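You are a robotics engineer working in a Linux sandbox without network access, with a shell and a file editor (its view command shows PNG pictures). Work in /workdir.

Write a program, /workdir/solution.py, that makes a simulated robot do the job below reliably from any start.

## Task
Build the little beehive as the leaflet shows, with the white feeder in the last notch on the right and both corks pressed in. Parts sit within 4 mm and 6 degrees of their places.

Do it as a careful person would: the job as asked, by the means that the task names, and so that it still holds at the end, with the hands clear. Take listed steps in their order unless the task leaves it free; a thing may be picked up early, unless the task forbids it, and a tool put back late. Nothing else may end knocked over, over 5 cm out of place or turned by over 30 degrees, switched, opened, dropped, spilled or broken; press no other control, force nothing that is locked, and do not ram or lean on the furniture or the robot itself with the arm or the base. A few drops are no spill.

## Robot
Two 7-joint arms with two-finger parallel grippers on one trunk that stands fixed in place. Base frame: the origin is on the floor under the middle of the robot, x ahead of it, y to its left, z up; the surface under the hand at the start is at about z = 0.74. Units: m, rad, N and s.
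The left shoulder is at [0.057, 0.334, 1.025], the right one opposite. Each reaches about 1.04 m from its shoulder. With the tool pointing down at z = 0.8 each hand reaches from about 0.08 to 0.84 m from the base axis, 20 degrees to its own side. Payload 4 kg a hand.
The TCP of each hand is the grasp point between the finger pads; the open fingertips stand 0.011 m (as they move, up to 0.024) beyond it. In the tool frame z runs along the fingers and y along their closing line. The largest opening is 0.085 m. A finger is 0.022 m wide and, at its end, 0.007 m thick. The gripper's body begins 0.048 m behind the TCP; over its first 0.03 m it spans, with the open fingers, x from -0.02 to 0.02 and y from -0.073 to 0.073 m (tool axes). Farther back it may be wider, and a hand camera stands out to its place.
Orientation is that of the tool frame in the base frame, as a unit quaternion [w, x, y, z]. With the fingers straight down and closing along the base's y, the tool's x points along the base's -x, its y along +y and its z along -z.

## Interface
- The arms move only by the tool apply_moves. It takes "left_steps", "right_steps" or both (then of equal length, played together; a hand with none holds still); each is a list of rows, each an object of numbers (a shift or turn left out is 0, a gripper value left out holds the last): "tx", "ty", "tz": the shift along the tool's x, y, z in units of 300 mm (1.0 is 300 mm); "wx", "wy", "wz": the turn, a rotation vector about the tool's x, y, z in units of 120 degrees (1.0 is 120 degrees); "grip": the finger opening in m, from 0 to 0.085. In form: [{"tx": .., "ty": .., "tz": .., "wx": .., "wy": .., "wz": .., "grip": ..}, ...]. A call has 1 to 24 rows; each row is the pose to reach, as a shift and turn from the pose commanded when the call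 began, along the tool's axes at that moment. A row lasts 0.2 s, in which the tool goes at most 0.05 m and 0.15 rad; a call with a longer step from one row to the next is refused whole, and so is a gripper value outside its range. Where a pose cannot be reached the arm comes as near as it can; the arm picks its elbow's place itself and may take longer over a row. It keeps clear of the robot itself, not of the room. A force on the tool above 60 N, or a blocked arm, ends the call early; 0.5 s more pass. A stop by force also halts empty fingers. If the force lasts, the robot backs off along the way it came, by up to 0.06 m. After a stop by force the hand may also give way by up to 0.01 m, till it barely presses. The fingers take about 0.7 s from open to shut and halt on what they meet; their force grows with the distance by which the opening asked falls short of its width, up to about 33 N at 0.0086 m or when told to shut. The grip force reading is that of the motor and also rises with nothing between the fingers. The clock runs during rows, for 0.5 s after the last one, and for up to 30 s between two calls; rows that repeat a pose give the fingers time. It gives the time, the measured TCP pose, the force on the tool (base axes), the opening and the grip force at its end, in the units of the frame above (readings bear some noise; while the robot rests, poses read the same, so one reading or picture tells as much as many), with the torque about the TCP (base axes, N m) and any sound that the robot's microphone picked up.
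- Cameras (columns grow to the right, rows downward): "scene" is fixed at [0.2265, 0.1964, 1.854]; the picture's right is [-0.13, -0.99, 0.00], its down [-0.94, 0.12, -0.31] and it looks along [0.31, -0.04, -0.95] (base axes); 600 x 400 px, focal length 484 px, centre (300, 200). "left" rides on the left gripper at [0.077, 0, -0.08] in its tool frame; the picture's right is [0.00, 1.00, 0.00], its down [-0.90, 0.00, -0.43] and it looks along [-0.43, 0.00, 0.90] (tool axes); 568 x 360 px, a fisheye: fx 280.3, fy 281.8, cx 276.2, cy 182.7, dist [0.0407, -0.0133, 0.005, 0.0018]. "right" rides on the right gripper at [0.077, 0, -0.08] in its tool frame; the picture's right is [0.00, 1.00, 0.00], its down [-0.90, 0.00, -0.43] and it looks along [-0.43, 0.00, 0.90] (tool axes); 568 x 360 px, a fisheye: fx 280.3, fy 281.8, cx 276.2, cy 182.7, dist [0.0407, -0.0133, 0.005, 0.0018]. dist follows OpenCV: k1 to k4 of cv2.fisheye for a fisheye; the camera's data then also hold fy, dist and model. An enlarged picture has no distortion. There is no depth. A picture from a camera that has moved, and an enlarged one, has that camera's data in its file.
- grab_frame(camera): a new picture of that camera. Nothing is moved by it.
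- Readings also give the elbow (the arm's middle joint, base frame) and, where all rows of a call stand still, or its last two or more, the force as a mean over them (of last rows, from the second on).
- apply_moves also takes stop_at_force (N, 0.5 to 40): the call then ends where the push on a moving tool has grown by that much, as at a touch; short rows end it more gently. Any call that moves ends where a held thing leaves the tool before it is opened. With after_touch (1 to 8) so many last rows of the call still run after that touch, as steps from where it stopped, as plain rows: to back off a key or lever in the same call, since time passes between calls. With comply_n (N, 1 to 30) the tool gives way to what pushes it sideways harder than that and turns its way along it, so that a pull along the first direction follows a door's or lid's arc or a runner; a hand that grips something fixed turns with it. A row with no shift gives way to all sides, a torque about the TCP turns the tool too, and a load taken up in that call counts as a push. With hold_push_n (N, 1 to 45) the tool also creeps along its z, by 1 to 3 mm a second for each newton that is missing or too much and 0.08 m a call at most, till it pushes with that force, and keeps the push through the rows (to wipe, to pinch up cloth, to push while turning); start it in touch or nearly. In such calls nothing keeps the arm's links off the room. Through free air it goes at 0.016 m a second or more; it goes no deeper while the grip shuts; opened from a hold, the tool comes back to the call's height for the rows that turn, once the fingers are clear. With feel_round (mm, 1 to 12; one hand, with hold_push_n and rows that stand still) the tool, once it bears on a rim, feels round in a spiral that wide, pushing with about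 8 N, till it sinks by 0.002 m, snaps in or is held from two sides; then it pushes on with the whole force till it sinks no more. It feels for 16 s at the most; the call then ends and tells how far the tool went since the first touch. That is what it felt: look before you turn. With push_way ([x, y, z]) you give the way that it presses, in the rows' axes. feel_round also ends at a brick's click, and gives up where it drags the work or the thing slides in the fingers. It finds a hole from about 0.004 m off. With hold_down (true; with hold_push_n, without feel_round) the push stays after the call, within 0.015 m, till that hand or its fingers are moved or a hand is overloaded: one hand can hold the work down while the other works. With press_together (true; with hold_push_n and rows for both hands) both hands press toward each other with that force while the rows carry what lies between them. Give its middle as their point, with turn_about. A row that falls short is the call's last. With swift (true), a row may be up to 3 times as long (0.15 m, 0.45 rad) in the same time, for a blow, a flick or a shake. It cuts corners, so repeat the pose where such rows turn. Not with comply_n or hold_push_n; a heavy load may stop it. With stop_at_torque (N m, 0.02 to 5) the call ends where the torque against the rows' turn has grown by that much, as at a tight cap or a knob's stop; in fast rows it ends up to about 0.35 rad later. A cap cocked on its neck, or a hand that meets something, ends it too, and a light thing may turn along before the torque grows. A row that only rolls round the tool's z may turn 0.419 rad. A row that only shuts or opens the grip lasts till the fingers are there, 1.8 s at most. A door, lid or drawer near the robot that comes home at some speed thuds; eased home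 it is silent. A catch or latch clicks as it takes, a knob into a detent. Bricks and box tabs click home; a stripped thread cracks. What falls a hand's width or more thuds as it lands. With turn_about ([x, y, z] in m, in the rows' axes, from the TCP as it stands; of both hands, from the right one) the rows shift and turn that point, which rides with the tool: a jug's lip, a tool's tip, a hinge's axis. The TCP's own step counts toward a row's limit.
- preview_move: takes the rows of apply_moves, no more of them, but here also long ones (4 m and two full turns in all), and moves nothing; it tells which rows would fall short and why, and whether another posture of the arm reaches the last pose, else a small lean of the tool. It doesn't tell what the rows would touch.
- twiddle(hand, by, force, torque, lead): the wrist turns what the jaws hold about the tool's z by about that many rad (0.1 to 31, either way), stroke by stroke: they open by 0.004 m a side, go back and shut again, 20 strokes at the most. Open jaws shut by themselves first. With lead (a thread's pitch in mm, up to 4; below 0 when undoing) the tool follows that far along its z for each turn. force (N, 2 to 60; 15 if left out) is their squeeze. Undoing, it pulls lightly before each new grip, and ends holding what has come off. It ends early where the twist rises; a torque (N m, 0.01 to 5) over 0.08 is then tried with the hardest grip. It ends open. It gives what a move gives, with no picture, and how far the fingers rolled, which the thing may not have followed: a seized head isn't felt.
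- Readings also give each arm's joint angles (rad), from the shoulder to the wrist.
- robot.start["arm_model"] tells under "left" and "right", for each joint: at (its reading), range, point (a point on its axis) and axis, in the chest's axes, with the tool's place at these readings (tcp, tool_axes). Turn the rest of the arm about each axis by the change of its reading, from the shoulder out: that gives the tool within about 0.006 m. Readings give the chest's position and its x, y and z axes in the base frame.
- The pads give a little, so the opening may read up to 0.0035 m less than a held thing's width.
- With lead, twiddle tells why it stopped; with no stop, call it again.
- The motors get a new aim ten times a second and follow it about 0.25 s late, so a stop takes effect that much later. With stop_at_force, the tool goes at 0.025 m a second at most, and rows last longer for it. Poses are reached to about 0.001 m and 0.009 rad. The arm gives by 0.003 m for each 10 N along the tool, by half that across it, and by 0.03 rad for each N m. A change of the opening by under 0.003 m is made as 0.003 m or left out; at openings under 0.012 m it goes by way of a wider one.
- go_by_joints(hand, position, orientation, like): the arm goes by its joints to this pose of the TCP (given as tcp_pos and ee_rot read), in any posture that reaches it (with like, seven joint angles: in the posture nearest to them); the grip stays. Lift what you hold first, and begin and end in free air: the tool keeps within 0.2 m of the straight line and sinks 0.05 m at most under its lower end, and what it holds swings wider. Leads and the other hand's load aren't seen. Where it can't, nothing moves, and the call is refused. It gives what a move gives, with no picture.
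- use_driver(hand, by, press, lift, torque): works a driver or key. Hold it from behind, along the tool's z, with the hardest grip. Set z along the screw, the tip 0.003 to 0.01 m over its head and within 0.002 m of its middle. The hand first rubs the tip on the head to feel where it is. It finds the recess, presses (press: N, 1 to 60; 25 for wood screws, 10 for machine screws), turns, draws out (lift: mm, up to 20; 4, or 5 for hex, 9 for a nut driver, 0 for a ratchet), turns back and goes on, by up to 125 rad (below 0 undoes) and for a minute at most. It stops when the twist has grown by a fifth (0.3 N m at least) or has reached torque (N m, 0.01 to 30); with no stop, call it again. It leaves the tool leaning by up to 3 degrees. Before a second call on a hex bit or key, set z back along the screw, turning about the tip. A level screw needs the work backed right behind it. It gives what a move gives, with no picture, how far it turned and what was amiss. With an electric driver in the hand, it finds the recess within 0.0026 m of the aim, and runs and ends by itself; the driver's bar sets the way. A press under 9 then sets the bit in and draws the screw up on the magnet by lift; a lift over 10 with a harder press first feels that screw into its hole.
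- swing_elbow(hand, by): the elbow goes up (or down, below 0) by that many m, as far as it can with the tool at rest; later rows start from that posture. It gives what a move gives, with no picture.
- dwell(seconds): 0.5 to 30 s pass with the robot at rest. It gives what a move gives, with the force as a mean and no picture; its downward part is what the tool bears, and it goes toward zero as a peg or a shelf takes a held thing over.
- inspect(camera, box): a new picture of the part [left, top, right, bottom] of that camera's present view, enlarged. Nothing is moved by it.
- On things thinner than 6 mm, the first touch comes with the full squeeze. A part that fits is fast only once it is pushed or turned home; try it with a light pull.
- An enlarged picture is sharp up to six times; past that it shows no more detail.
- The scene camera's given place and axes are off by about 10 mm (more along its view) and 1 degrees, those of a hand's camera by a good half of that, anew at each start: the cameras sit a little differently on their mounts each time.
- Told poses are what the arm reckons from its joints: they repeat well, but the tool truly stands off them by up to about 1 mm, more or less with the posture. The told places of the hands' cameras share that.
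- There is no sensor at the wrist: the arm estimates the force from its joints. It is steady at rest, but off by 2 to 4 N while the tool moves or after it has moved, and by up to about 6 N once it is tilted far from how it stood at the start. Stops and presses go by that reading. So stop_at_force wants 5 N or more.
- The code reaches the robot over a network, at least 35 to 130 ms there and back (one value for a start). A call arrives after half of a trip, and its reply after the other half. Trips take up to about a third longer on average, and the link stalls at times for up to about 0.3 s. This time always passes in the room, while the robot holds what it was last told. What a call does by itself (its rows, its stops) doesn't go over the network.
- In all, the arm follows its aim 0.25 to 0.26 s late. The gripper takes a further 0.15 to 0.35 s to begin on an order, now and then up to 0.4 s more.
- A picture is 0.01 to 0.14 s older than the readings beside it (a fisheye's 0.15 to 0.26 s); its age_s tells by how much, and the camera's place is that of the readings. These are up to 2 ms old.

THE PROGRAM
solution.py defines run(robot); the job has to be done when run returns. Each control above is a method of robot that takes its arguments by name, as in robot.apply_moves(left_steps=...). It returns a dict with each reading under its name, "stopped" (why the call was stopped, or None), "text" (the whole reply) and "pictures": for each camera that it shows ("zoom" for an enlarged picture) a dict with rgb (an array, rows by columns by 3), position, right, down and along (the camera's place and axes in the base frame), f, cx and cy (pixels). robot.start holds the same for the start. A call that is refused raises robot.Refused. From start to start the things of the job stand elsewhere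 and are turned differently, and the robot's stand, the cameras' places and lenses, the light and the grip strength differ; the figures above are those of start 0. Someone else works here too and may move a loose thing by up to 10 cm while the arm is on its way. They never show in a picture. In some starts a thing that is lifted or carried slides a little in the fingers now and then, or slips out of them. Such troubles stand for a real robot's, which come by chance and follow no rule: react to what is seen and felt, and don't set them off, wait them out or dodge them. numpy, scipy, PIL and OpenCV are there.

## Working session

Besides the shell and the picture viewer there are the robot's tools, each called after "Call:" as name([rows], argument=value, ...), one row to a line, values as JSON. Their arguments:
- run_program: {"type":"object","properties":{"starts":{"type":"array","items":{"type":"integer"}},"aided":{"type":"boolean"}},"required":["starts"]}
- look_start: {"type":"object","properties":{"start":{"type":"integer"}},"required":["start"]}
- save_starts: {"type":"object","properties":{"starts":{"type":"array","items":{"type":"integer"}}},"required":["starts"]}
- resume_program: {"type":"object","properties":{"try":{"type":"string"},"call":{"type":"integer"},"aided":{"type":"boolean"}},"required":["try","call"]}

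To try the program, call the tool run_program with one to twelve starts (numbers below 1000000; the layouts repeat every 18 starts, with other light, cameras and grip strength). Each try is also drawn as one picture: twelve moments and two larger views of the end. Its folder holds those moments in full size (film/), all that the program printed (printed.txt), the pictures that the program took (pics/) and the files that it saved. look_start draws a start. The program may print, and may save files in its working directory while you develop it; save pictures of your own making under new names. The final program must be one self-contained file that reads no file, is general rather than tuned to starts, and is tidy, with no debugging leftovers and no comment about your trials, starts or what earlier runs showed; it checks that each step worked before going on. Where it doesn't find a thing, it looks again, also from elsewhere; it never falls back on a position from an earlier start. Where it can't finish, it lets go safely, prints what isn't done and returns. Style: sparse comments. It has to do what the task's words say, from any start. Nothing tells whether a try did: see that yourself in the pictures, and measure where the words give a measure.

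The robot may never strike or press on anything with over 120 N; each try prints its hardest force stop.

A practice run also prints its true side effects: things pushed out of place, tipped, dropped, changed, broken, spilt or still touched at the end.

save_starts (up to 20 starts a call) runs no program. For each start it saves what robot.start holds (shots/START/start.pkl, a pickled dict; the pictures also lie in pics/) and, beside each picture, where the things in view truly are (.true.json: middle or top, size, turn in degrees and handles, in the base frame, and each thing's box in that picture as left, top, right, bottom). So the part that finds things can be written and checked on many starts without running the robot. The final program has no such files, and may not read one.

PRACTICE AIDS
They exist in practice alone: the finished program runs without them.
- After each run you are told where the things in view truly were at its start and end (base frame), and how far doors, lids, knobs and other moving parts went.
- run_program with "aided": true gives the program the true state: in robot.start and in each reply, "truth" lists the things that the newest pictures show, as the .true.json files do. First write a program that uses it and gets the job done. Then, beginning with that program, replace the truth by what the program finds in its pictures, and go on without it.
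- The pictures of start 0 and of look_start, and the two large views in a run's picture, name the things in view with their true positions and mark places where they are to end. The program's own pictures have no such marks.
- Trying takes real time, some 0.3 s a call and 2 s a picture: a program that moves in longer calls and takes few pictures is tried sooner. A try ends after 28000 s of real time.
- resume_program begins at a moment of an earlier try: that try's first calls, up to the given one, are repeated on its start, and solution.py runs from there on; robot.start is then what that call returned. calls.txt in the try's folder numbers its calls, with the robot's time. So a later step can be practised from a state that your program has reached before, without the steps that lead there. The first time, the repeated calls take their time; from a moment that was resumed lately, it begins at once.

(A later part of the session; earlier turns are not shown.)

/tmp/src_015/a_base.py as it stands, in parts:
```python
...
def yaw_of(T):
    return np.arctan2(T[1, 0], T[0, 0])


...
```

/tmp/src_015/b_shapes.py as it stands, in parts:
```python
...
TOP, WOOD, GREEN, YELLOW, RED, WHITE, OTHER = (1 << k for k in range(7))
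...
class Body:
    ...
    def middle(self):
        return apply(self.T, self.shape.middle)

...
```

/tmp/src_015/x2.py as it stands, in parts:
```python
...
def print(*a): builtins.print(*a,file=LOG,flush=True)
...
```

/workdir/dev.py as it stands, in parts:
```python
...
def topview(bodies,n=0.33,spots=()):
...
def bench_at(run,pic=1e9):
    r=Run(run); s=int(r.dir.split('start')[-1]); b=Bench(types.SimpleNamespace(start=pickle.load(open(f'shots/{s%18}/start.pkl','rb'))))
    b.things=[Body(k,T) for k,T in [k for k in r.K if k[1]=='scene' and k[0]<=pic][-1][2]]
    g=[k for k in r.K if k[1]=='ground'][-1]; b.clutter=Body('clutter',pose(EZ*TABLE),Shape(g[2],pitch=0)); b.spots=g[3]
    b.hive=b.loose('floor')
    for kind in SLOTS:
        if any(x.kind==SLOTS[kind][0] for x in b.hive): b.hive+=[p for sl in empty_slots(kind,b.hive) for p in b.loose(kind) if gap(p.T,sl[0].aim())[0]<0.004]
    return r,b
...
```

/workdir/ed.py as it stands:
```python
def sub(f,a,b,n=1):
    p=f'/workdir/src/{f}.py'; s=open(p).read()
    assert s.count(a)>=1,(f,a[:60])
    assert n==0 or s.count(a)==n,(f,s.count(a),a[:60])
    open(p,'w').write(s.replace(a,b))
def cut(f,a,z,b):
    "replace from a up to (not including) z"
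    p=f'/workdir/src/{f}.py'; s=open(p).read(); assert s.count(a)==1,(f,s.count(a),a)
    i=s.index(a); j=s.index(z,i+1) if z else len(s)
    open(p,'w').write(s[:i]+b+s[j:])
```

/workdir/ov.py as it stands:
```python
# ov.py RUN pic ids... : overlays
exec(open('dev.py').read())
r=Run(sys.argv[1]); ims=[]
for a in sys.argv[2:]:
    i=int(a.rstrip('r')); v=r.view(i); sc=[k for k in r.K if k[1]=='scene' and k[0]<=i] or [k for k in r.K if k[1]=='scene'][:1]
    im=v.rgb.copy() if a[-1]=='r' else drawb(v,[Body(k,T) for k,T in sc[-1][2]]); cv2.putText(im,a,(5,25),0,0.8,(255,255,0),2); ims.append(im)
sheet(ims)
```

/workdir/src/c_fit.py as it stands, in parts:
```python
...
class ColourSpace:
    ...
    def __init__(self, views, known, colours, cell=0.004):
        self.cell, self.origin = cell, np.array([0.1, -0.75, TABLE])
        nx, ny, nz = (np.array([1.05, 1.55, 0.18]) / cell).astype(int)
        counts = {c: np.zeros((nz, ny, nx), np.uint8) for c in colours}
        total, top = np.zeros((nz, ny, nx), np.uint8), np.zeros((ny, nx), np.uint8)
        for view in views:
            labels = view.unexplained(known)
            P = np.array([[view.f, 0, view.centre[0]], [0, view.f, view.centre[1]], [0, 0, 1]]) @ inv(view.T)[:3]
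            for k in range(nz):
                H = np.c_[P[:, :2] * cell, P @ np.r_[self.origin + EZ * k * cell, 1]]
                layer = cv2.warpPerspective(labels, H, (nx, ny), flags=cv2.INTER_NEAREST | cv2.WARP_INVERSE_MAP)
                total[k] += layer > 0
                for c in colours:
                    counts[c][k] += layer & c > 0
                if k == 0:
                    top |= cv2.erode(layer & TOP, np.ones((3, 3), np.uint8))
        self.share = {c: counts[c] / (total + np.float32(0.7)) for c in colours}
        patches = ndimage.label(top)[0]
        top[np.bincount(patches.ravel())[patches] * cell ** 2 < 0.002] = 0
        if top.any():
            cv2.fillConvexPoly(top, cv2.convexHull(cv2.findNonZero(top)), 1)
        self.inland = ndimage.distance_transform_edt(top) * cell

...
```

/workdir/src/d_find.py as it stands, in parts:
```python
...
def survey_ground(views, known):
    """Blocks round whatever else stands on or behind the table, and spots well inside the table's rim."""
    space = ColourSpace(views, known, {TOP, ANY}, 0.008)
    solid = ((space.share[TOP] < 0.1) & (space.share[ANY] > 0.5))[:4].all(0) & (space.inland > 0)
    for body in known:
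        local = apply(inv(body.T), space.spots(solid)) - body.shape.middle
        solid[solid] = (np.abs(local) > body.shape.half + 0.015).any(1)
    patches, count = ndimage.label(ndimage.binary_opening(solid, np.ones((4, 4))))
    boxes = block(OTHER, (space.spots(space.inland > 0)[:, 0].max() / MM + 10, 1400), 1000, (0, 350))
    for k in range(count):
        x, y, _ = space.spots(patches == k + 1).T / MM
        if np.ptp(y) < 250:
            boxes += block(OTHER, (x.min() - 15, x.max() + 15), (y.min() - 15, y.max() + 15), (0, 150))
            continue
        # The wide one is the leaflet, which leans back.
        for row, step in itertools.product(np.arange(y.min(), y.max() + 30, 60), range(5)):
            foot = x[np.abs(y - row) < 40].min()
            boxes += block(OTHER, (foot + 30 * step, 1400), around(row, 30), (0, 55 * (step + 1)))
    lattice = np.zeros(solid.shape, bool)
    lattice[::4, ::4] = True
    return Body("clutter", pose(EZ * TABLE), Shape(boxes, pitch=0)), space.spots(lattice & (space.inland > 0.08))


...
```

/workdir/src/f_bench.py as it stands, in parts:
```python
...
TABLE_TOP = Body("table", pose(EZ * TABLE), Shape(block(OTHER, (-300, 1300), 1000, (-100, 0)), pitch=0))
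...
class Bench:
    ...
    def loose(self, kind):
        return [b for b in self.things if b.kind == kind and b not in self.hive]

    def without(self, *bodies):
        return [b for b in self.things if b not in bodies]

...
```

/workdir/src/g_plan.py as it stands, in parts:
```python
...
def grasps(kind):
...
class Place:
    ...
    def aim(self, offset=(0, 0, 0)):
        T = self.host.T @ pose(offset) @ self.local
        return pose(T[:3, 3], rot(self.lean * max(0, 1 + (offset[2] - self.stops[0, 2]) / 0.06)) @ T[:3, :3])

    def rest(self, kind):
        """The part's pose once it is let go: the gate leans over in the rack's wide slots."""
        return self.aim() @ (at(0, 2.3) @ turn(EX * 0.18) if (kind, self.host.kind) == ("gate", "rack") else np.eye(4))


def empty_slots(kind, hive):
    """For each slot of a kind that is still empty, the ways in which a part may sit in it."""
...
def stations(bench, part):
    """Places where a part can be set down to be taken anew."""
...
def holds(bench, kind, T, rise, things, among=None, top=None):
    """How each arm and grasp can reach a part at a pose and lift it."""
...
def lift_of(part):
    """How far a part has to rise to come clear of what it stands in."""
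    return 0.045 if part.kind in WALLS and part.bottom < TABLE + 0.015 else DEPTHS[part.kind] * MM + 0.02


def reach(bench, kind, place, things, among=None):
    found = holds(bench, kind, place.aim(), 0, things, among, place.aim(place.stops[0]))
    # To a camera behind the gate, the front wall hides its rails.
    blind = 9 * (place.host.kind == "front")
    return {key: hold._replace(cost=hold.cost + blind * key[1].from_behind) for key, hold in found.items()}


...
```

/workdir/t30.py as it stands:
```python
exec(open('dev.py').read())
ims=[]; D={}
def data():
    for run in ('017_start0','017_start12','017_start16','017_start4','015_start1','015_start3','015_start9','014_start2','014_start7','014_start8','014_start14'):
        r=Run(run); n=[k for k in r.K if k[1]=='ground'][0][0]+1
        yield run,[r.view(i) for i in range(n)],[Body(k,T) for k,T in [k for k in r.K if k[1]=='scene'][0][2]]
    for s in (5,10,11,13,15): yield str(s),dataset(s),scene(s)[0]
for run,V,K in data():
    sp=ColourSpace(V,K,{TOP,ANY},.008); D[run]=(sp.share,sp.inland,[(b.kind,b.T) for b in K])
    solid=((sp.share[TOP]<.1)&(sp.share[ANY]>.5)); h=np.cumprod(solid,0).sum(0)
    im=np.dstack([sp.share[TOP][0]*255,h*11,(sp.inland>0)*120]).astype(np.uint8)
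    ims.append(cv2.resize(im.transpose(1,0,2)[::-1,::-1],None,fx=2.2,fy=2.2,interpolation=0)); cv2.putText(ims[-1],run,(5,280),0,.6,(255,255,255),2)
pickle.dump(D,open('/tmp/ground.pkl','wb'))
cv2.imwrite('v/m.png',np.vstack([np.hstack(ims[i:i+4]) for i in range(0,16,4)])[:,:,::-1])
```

View /workdir/v/m.png

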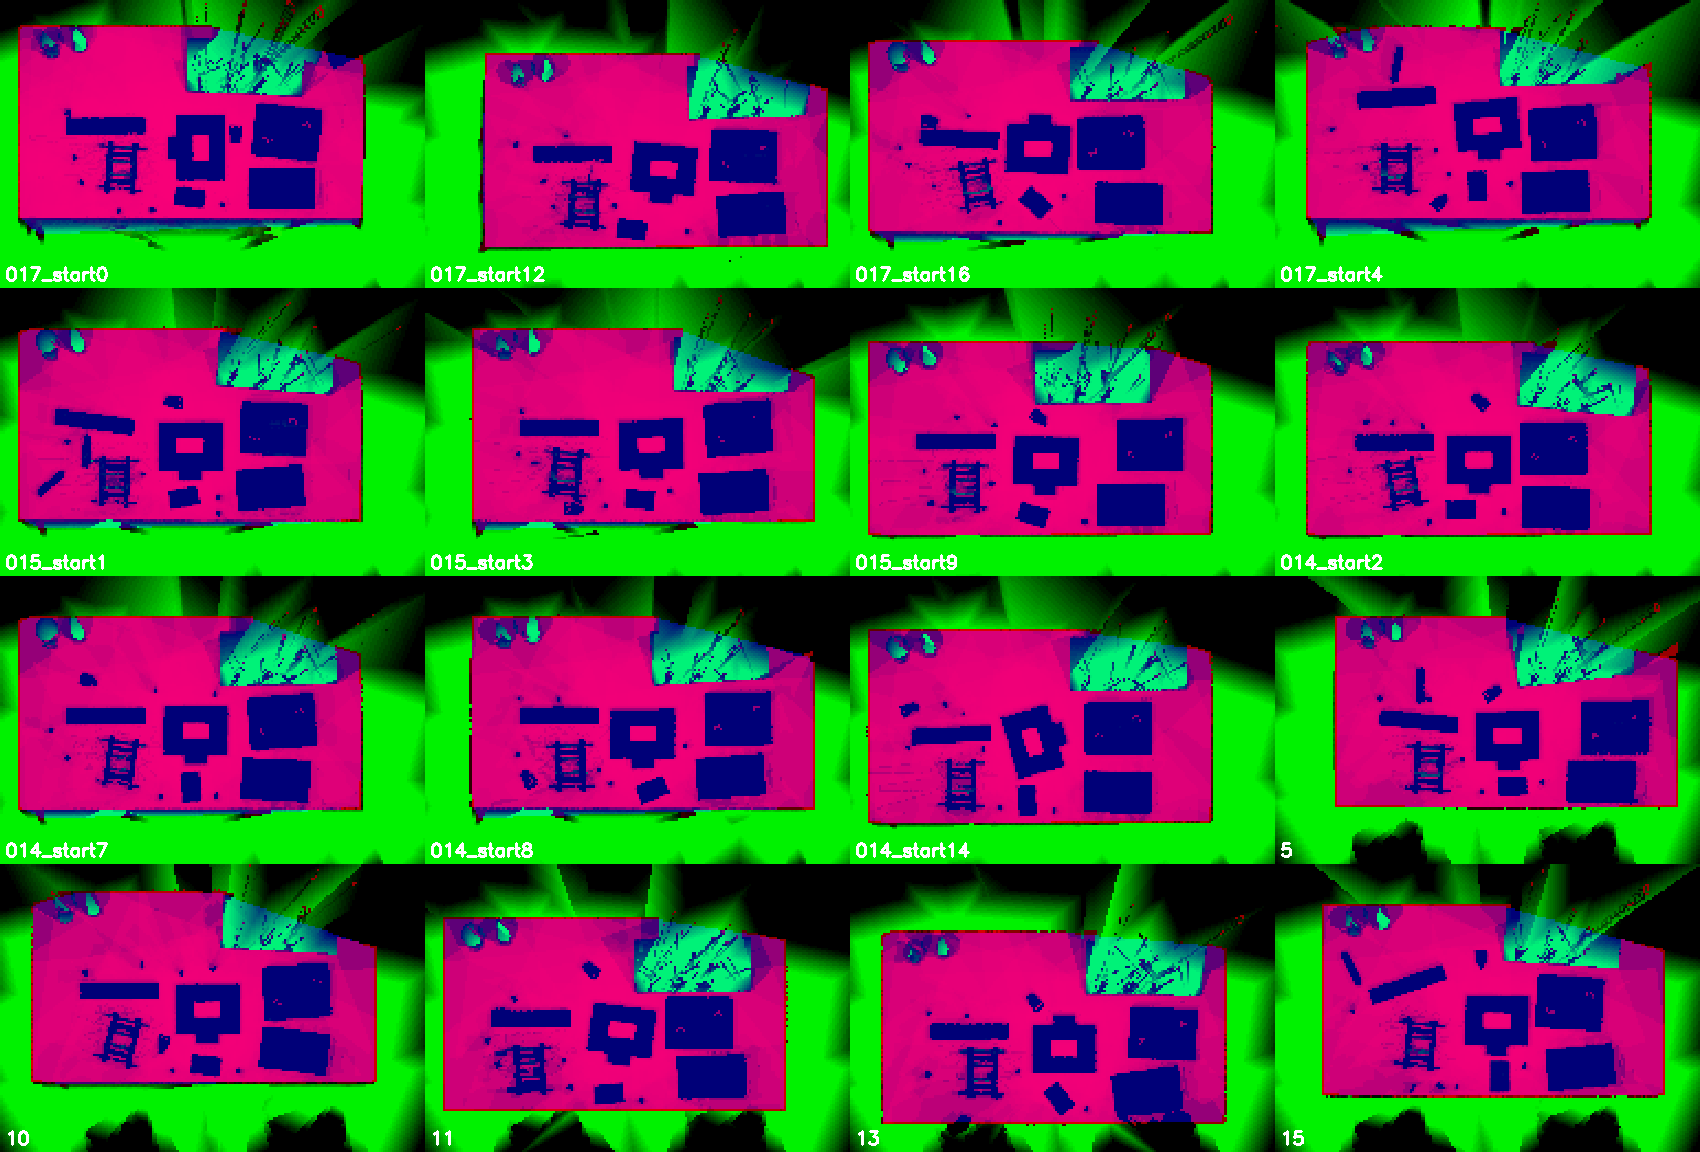

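View /workdir/runs/017_start12/film.png

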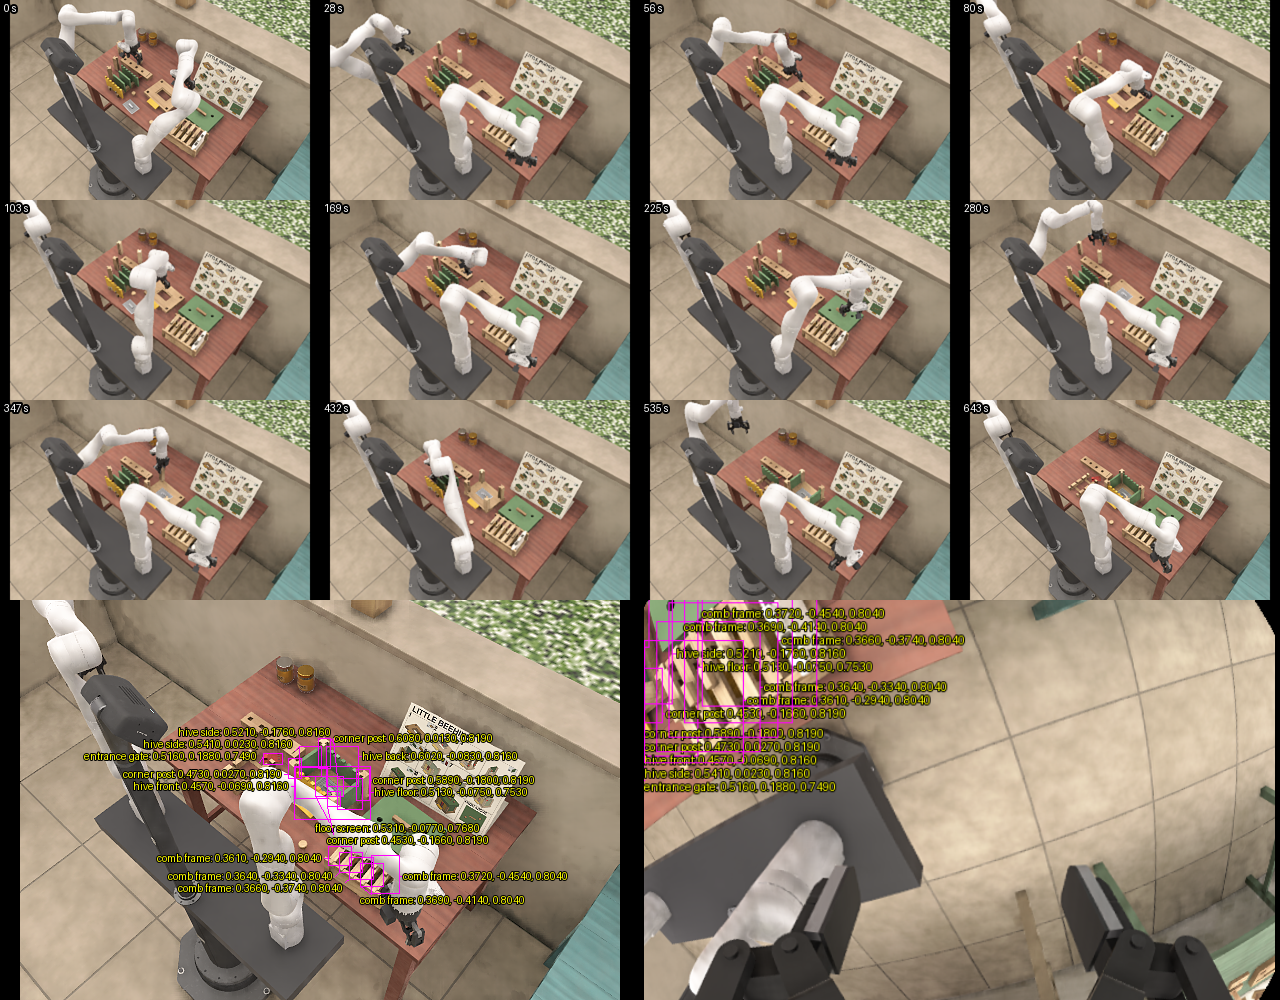

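```bash
cd /workdir && python3 - <<'E'
from ed import *
sub('c_fit','''                    top |= cv2.erode(layer & TOP, np.ones((3, 3), np.uint8))
''','''                    top += layer & TOP
''')
sub('c_fit','''        patches = ndimage.label(top)[0]
''','''        top = ndimage.binary_opening(top > 0.5 * total[0], np.ones((3, 3))).astype(np.uint8)
        patches = ndimage.label(top)[0]
''')
sub('d_find','[:4].all(0) & (space.inland > 0)','[:4].all(0) & (space.inland > 0.01)')
sub('d_find','''ndimage.label(ndimage.binary_opening(solid, np.ones((4, 4))))''','''ndimage.label(ndimage.binary_closing(ndimage.binary_opening(solid, np.ones((3, 3))), np.ones((7, 7))))''')
sub('d_find','if np.ptp(y) < 250:','if np.ptp(y) < 220 or x.min() < np.median([b.middle[0] for b in known]) + 0.1:')
E
cat > t31.py <<'E'
exec(open('dev.py').read())
exec(open('t30.py').read().split('ims=[]; D={}')[1].split('for run,V,K in data')[0])
ims=[]
for run,V,K in data():
    cl,sp=survey_ground(V,K); ims.append(topview([cl,*K],.3,sp))
cv2.imwrite('v/m.png',np.vstack([np.hstack(ims[i:i+4]) for i in range(0,16,4)])[:,:,::-1])
E
cat > t32.py <<'E'
exec(open('dev.py').read())
r,b=bench_at(sys.argv[1]); kind='gate'; part=b.loose(kind)[0]; print(part.T)
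G=grasps(kind); f=lambda H:sorted((a.name[0],G.index(g),round(g.width*1000),round(h.cost,1)) for (a,g),h in H.items())
takes=holds(b,kind,part.T,lift_of(part),b.without(part)); print('takes',f(takes))
pl=empty_slots(kind,b.hive)[0][0]; L=reach(b,kind,pl,b.things); print('leaves',f(L))
for p in stations(b,part):
    if p.host is not TABLE_TOP: print(p.host.kind,p.aim()[:3,3],round(np.degrees(yaw_of(p.aim()))),'on',f(holds(b,kind,p.rest(kind),lift_of(part),b.without(part),L)),'in',len(reach(b,kind,p,b.without(part))))
E
(timeout 300 python3 t31.py & timeout 300 python3 t32.py 017_start16; wait)
```

```text
[[ 1.    0.02 -0.06  0.71]
 [-0.06  0.29 -0.96  0.53]
 [ 0.    0.96  0.29  0.74]
 [ 0.    0.    0.    1.  ]]
takes []
leaves []
strip [0.63 0.27 0.75] -4 on [] in 22
strip [0.63 0.27 0.75] 176 on [] in 29
rack [0.53 0.39 0.75] 100 on [] in 30
rack [0.54 0.39 0.75] -80 on [] in 30
rack [0.48 0.38 0.75] 100 on [] in 29
rack [0.49 0.38 0.75] -80 on [] in 28
rack [0.44 0.37 0.75] 100 on [] in 33
rack [0.44 0.37 0.75] -80 on [] in 37
rack [0.39 0.36 0.75] 100 on [] in 40
rack [0.4  0.36 0.75] -80 on [] in 37
rack [0.55 0.3  0.75] 100 on [] in 34
rack [0.56 0.3  0.75] -80 on [] in 30
rack [0.5  0.29 0.75] 100 on [] in 37
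rack [0.51 0.29 0.75] -80 on [] in 38
rack [0.45 0.28 0.75] 100 on [] in 37
rack [0.46 0.28 0.75] -80 on [] in 42
rack [0.4  0.27 0.75] 100 on [] in 43
rack [0.41 0.27 0.75] -80 on [] in 45
```

View /workdir/v/m.png

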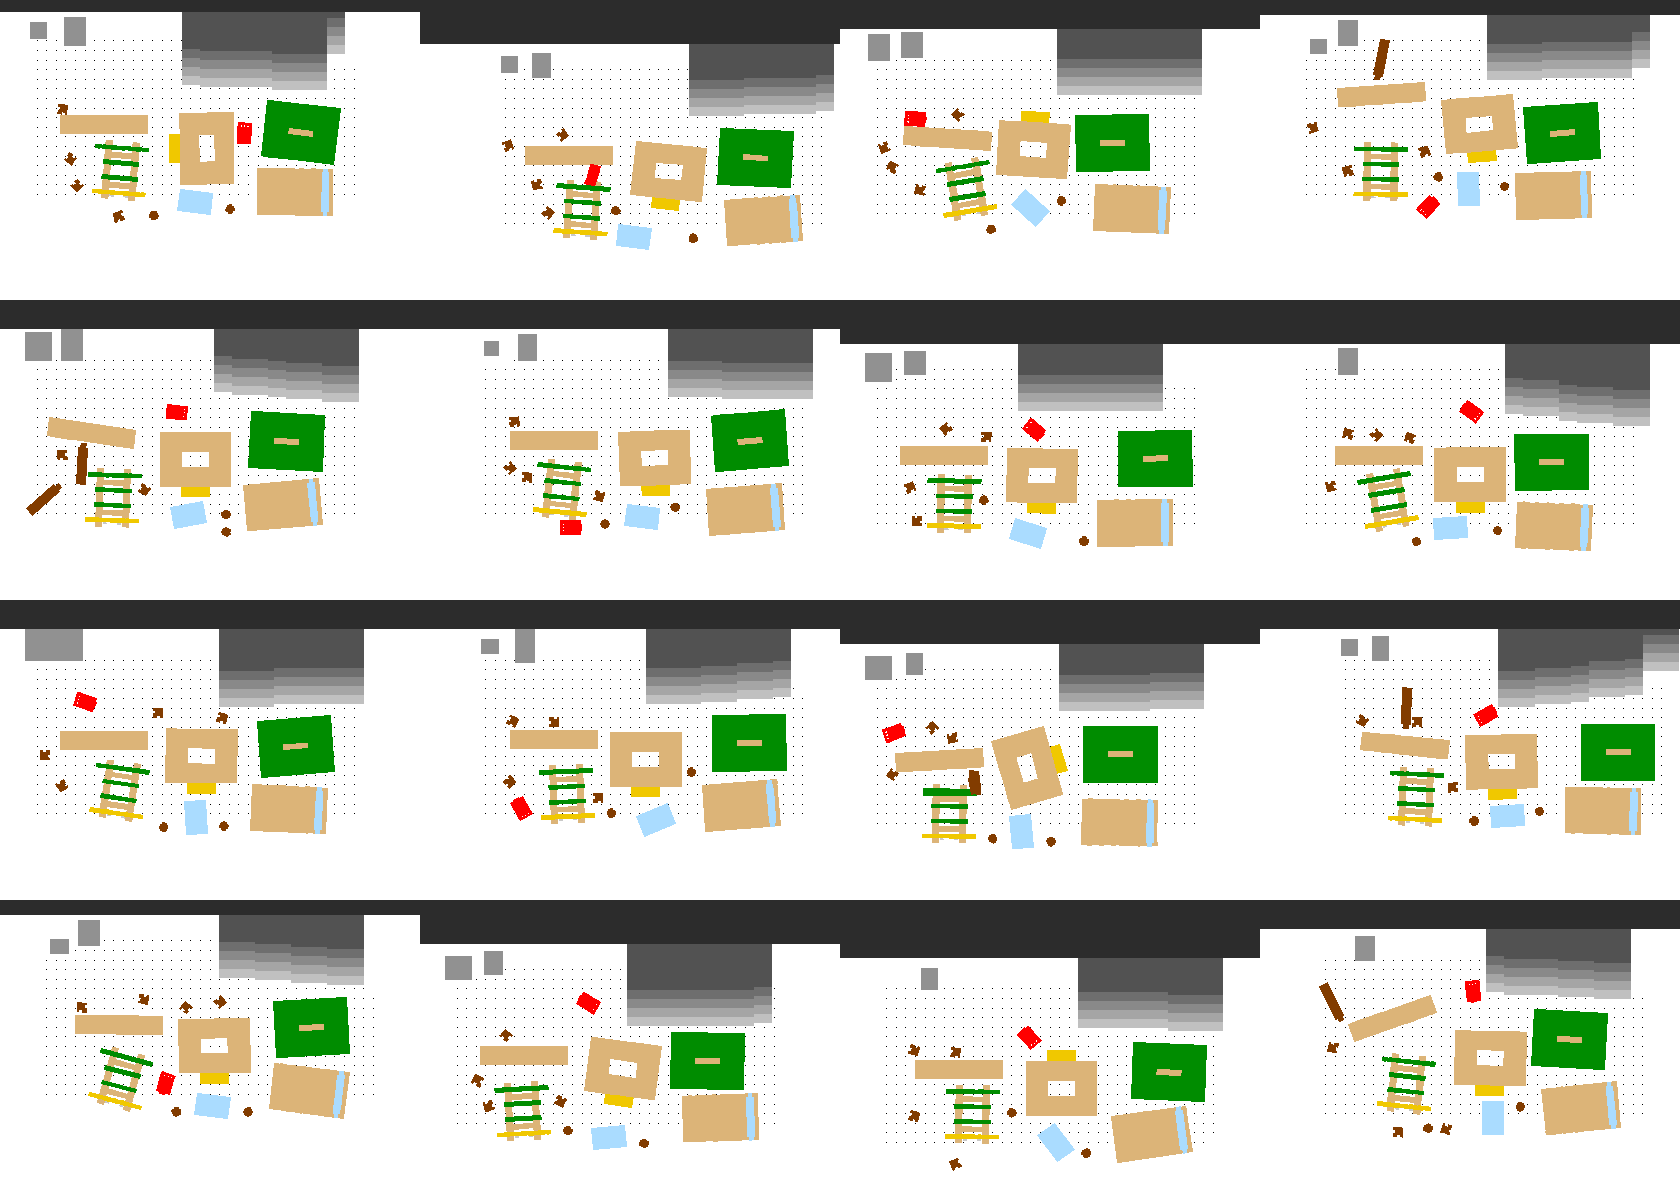

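```bash
cd /workdir && grep -A22 -m1 'JOB gate' runs/017_start12/log.txt | sed 's/ \(left\|right\) joints allow.*//; s/ left_mean.*//' | cut -c1-170; grep -B14 -A12 -m1 'TROUBLE' runs/017_start4/log.txt | sed 's/ \(left\|right\) joints allow.*//; s/ left_mean.*//' | cut -c1-170; timeout 60 python3 ov.py 017_start12 22 23 23r
```

```text
JOB gate [0.519 0.181 0.764] to table left 11.6 0.0031000000000000003 [43. 10.]
   #51 141s/220 r jgo [ 429.1 -475.9 1039.6] F [ 0.2 -0.8 -0.6] o 0.0852 q [-0.31  0.14  0.08  1.74 -0.02  1.14 -1.84]
   #52 144s/223 r jgo [ 158.9 -626.  1095.9] F [-2.4 -0.2  0.1] o 0.0852 q [-0.86 -0.01  0.39  1.71  0.01  1.44 -1.61]
   #53 148s/226 l jgo [ 445.   496.1 1049.5] F [-0.8  0.   1.9] o 0.0852 q [-0.13  0.45  0.11  1.34  0.26  1.61 -1.09]
   #54 151s/228 l jgo [510.4  93.5 959.3] F [1.3 0.5 3.1] o 0.0852 q [ 0.78  0.9  -0.    0.98  0.53  1.79 -0.59]
   #55 152s/229 l move [510.2  94.1 849.5] F [ 0.  -1.7  1.5] o 0.0852
   #56 pic 22
spot gate 0.79 [ 0.8 -0.1 -0.1] [-0.4  0.5  0.1]
   #57 154s/233 l grip 0.013 [509.9  94.3 849.4] F [ 0.3 -1.5  1.4] o 0.0133
   #58 157s/235 l move stop_at_f=7.0 [511.9 128.8 813.6] F [ 0.3 -0.6  3.5] o 0.0133
   #59 pic 23
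spot gate 0.81 [-3.9 -0.4  1.5] [-2.3 -3.6 -3.2]
   #60 158s/238 l move stop_at_f=7.0 [503.1 135.5 808.7] F [1.7 0.6 1. ] o 0.0133
   #61 160s/240 l move stop_at_f=7.0 [505.  148.6 795.3] F [ 0.7 -1.5  3.3] o 0.0127 STOP stopped in row 5 (left hand): the force on the tool changed 
TROUBLE the fingers met something beside the gate
   #62 161s/242 l grip 0.013 [504.8 148.1 795.4] F [ 0.5 -1.7  2.9] o 0.0127
   #63 163s/243 l move stop_at_f=10 [501.9 128.  818.3] F [0.5 0.5 2.2] o 0.0133
   #64 164s/244 l move [496.4  89.9 864.2] F [ 1.8 -1.   1.4] o 0.0133
   #65 166s/245 l grip 0.085 [496.4  89.6 864.3] F [ 2.4 -1.1  1.5] o 0.0852
JOB screen [0.312 0.039 0.749] to floor right 1.7 0.011 [0. 0.]
   #66 169s/249 l move [496.4  89.6 974.5] F [-1.7 -1.7  0.2] o 0.0852
   #67 171s/251 l jgo [ 498.2  379.5 1026.3] F [-0.5 -0.9  2. ] o 0.0852 q [ 0.14  0.53  0.01  1.31  0.35  1.6  -0.66]
   #68 174s/254 l jgo [ 347.4  573.3 1067.2] F [ 0.7 -0.4  1.4] o 0.0852 q [-0.55  0.26  0.02  1.51  0.17  1.52 -0.7 ]
   #164 361s/502 l move [722.7 118.8 959.6] F [ 0.3  3.  -2.1] o 0.054
   #165 362s/503 l grip 0.085 [722.8 118.9 959.7] F [ 0.2  3.  -2.2] o 0.0848
   #166 pic 54
SITS post 0.9 0.7 362.0 [ 0.2  0.1 -0.9] [ 0.  -0.1  0.1]
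JOB post [0.903 0.348 0.756] to table left 7.2 0.03 [30. 30.]
   #167 370s/514 l move [722.8 118.1 993.4] F [-0.9  2.4 -1.8] o 0.0848
   #168 374s/516 l jgo [850.8 359.2 921.4] F [-0.9  0.6 -1.2] o 0.0848 q [-0.1   0.94 -0.01  0.9  -0.2   0.81  0.39]
   #169 376s/517 l move [850.4 359.9 850.2] F [-0.5  2.4 -1.3] o 0.0848
   #170 pic 55
spot post 0.95 [ 0.9 -0.5 -0.7] [ 0.2  0.3 -0. ]
   #171 378s/520 l grip 0.054 [850.7 359.8 851.2] F [-1.5  1.8 -1.7] o 0.054
   #172 381s/522 l move stop_at_f=7.0 [875.5 353.1 806.4] F [-1.2  2.7  0.3] o 0.054
   #173 pic 56
spot post 0.0 [0. 0. 0.] [-0.  0.  0.]
TROUBLE the post is not where it was
   #174 383s/525 l grip 0.054 [875.6 353.  807.2] F [-0.5  1.8 -1.1] o 0.054
   #175 384s/526 l move stop_at_f=10 [861.  356.  833.9] F [ 1.1  1.5 -0.9] o 0.054
   #176 386s/527 l move [831.5 362.3 884.8] F [-0.7  0.5  0.3] o 0.054
   #177 387s/527 l grip 0.085 [831.5 362.2 884.9] F [-0.8  0.4 -0.1] o 0.0848
   #178 388s/528 l move [831.9 362.  919.3] F [-0.8  1.7 -1. ] o 0.0848
   #179 390s/530 l jgo [ 698.4  346.  1098.3] F [ 0.4  0.9 -0.9] o 0.0848 q [-0.03  0.54  0.    1.02  0.    1.23  0.  ]
   #180 pic 57
search post [0.29, 0.28, 0.28, 0.78]
recount []
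JOB post [0.906 0.25  0.755] to table left 7.4 0.03 [30. 30.]
   #181 400s/544 l jgo [853.5 258.6 920.4] F [-0.9  1.6  0.2] o 0.0848 q [ 0.07  0.94 -0.    0.9  -0.06  0.78  0.11]
   #182 401s/544 l move [853.1 259.7 851. ] F [-1.6  1.5 -0.4] o 0.0848
```

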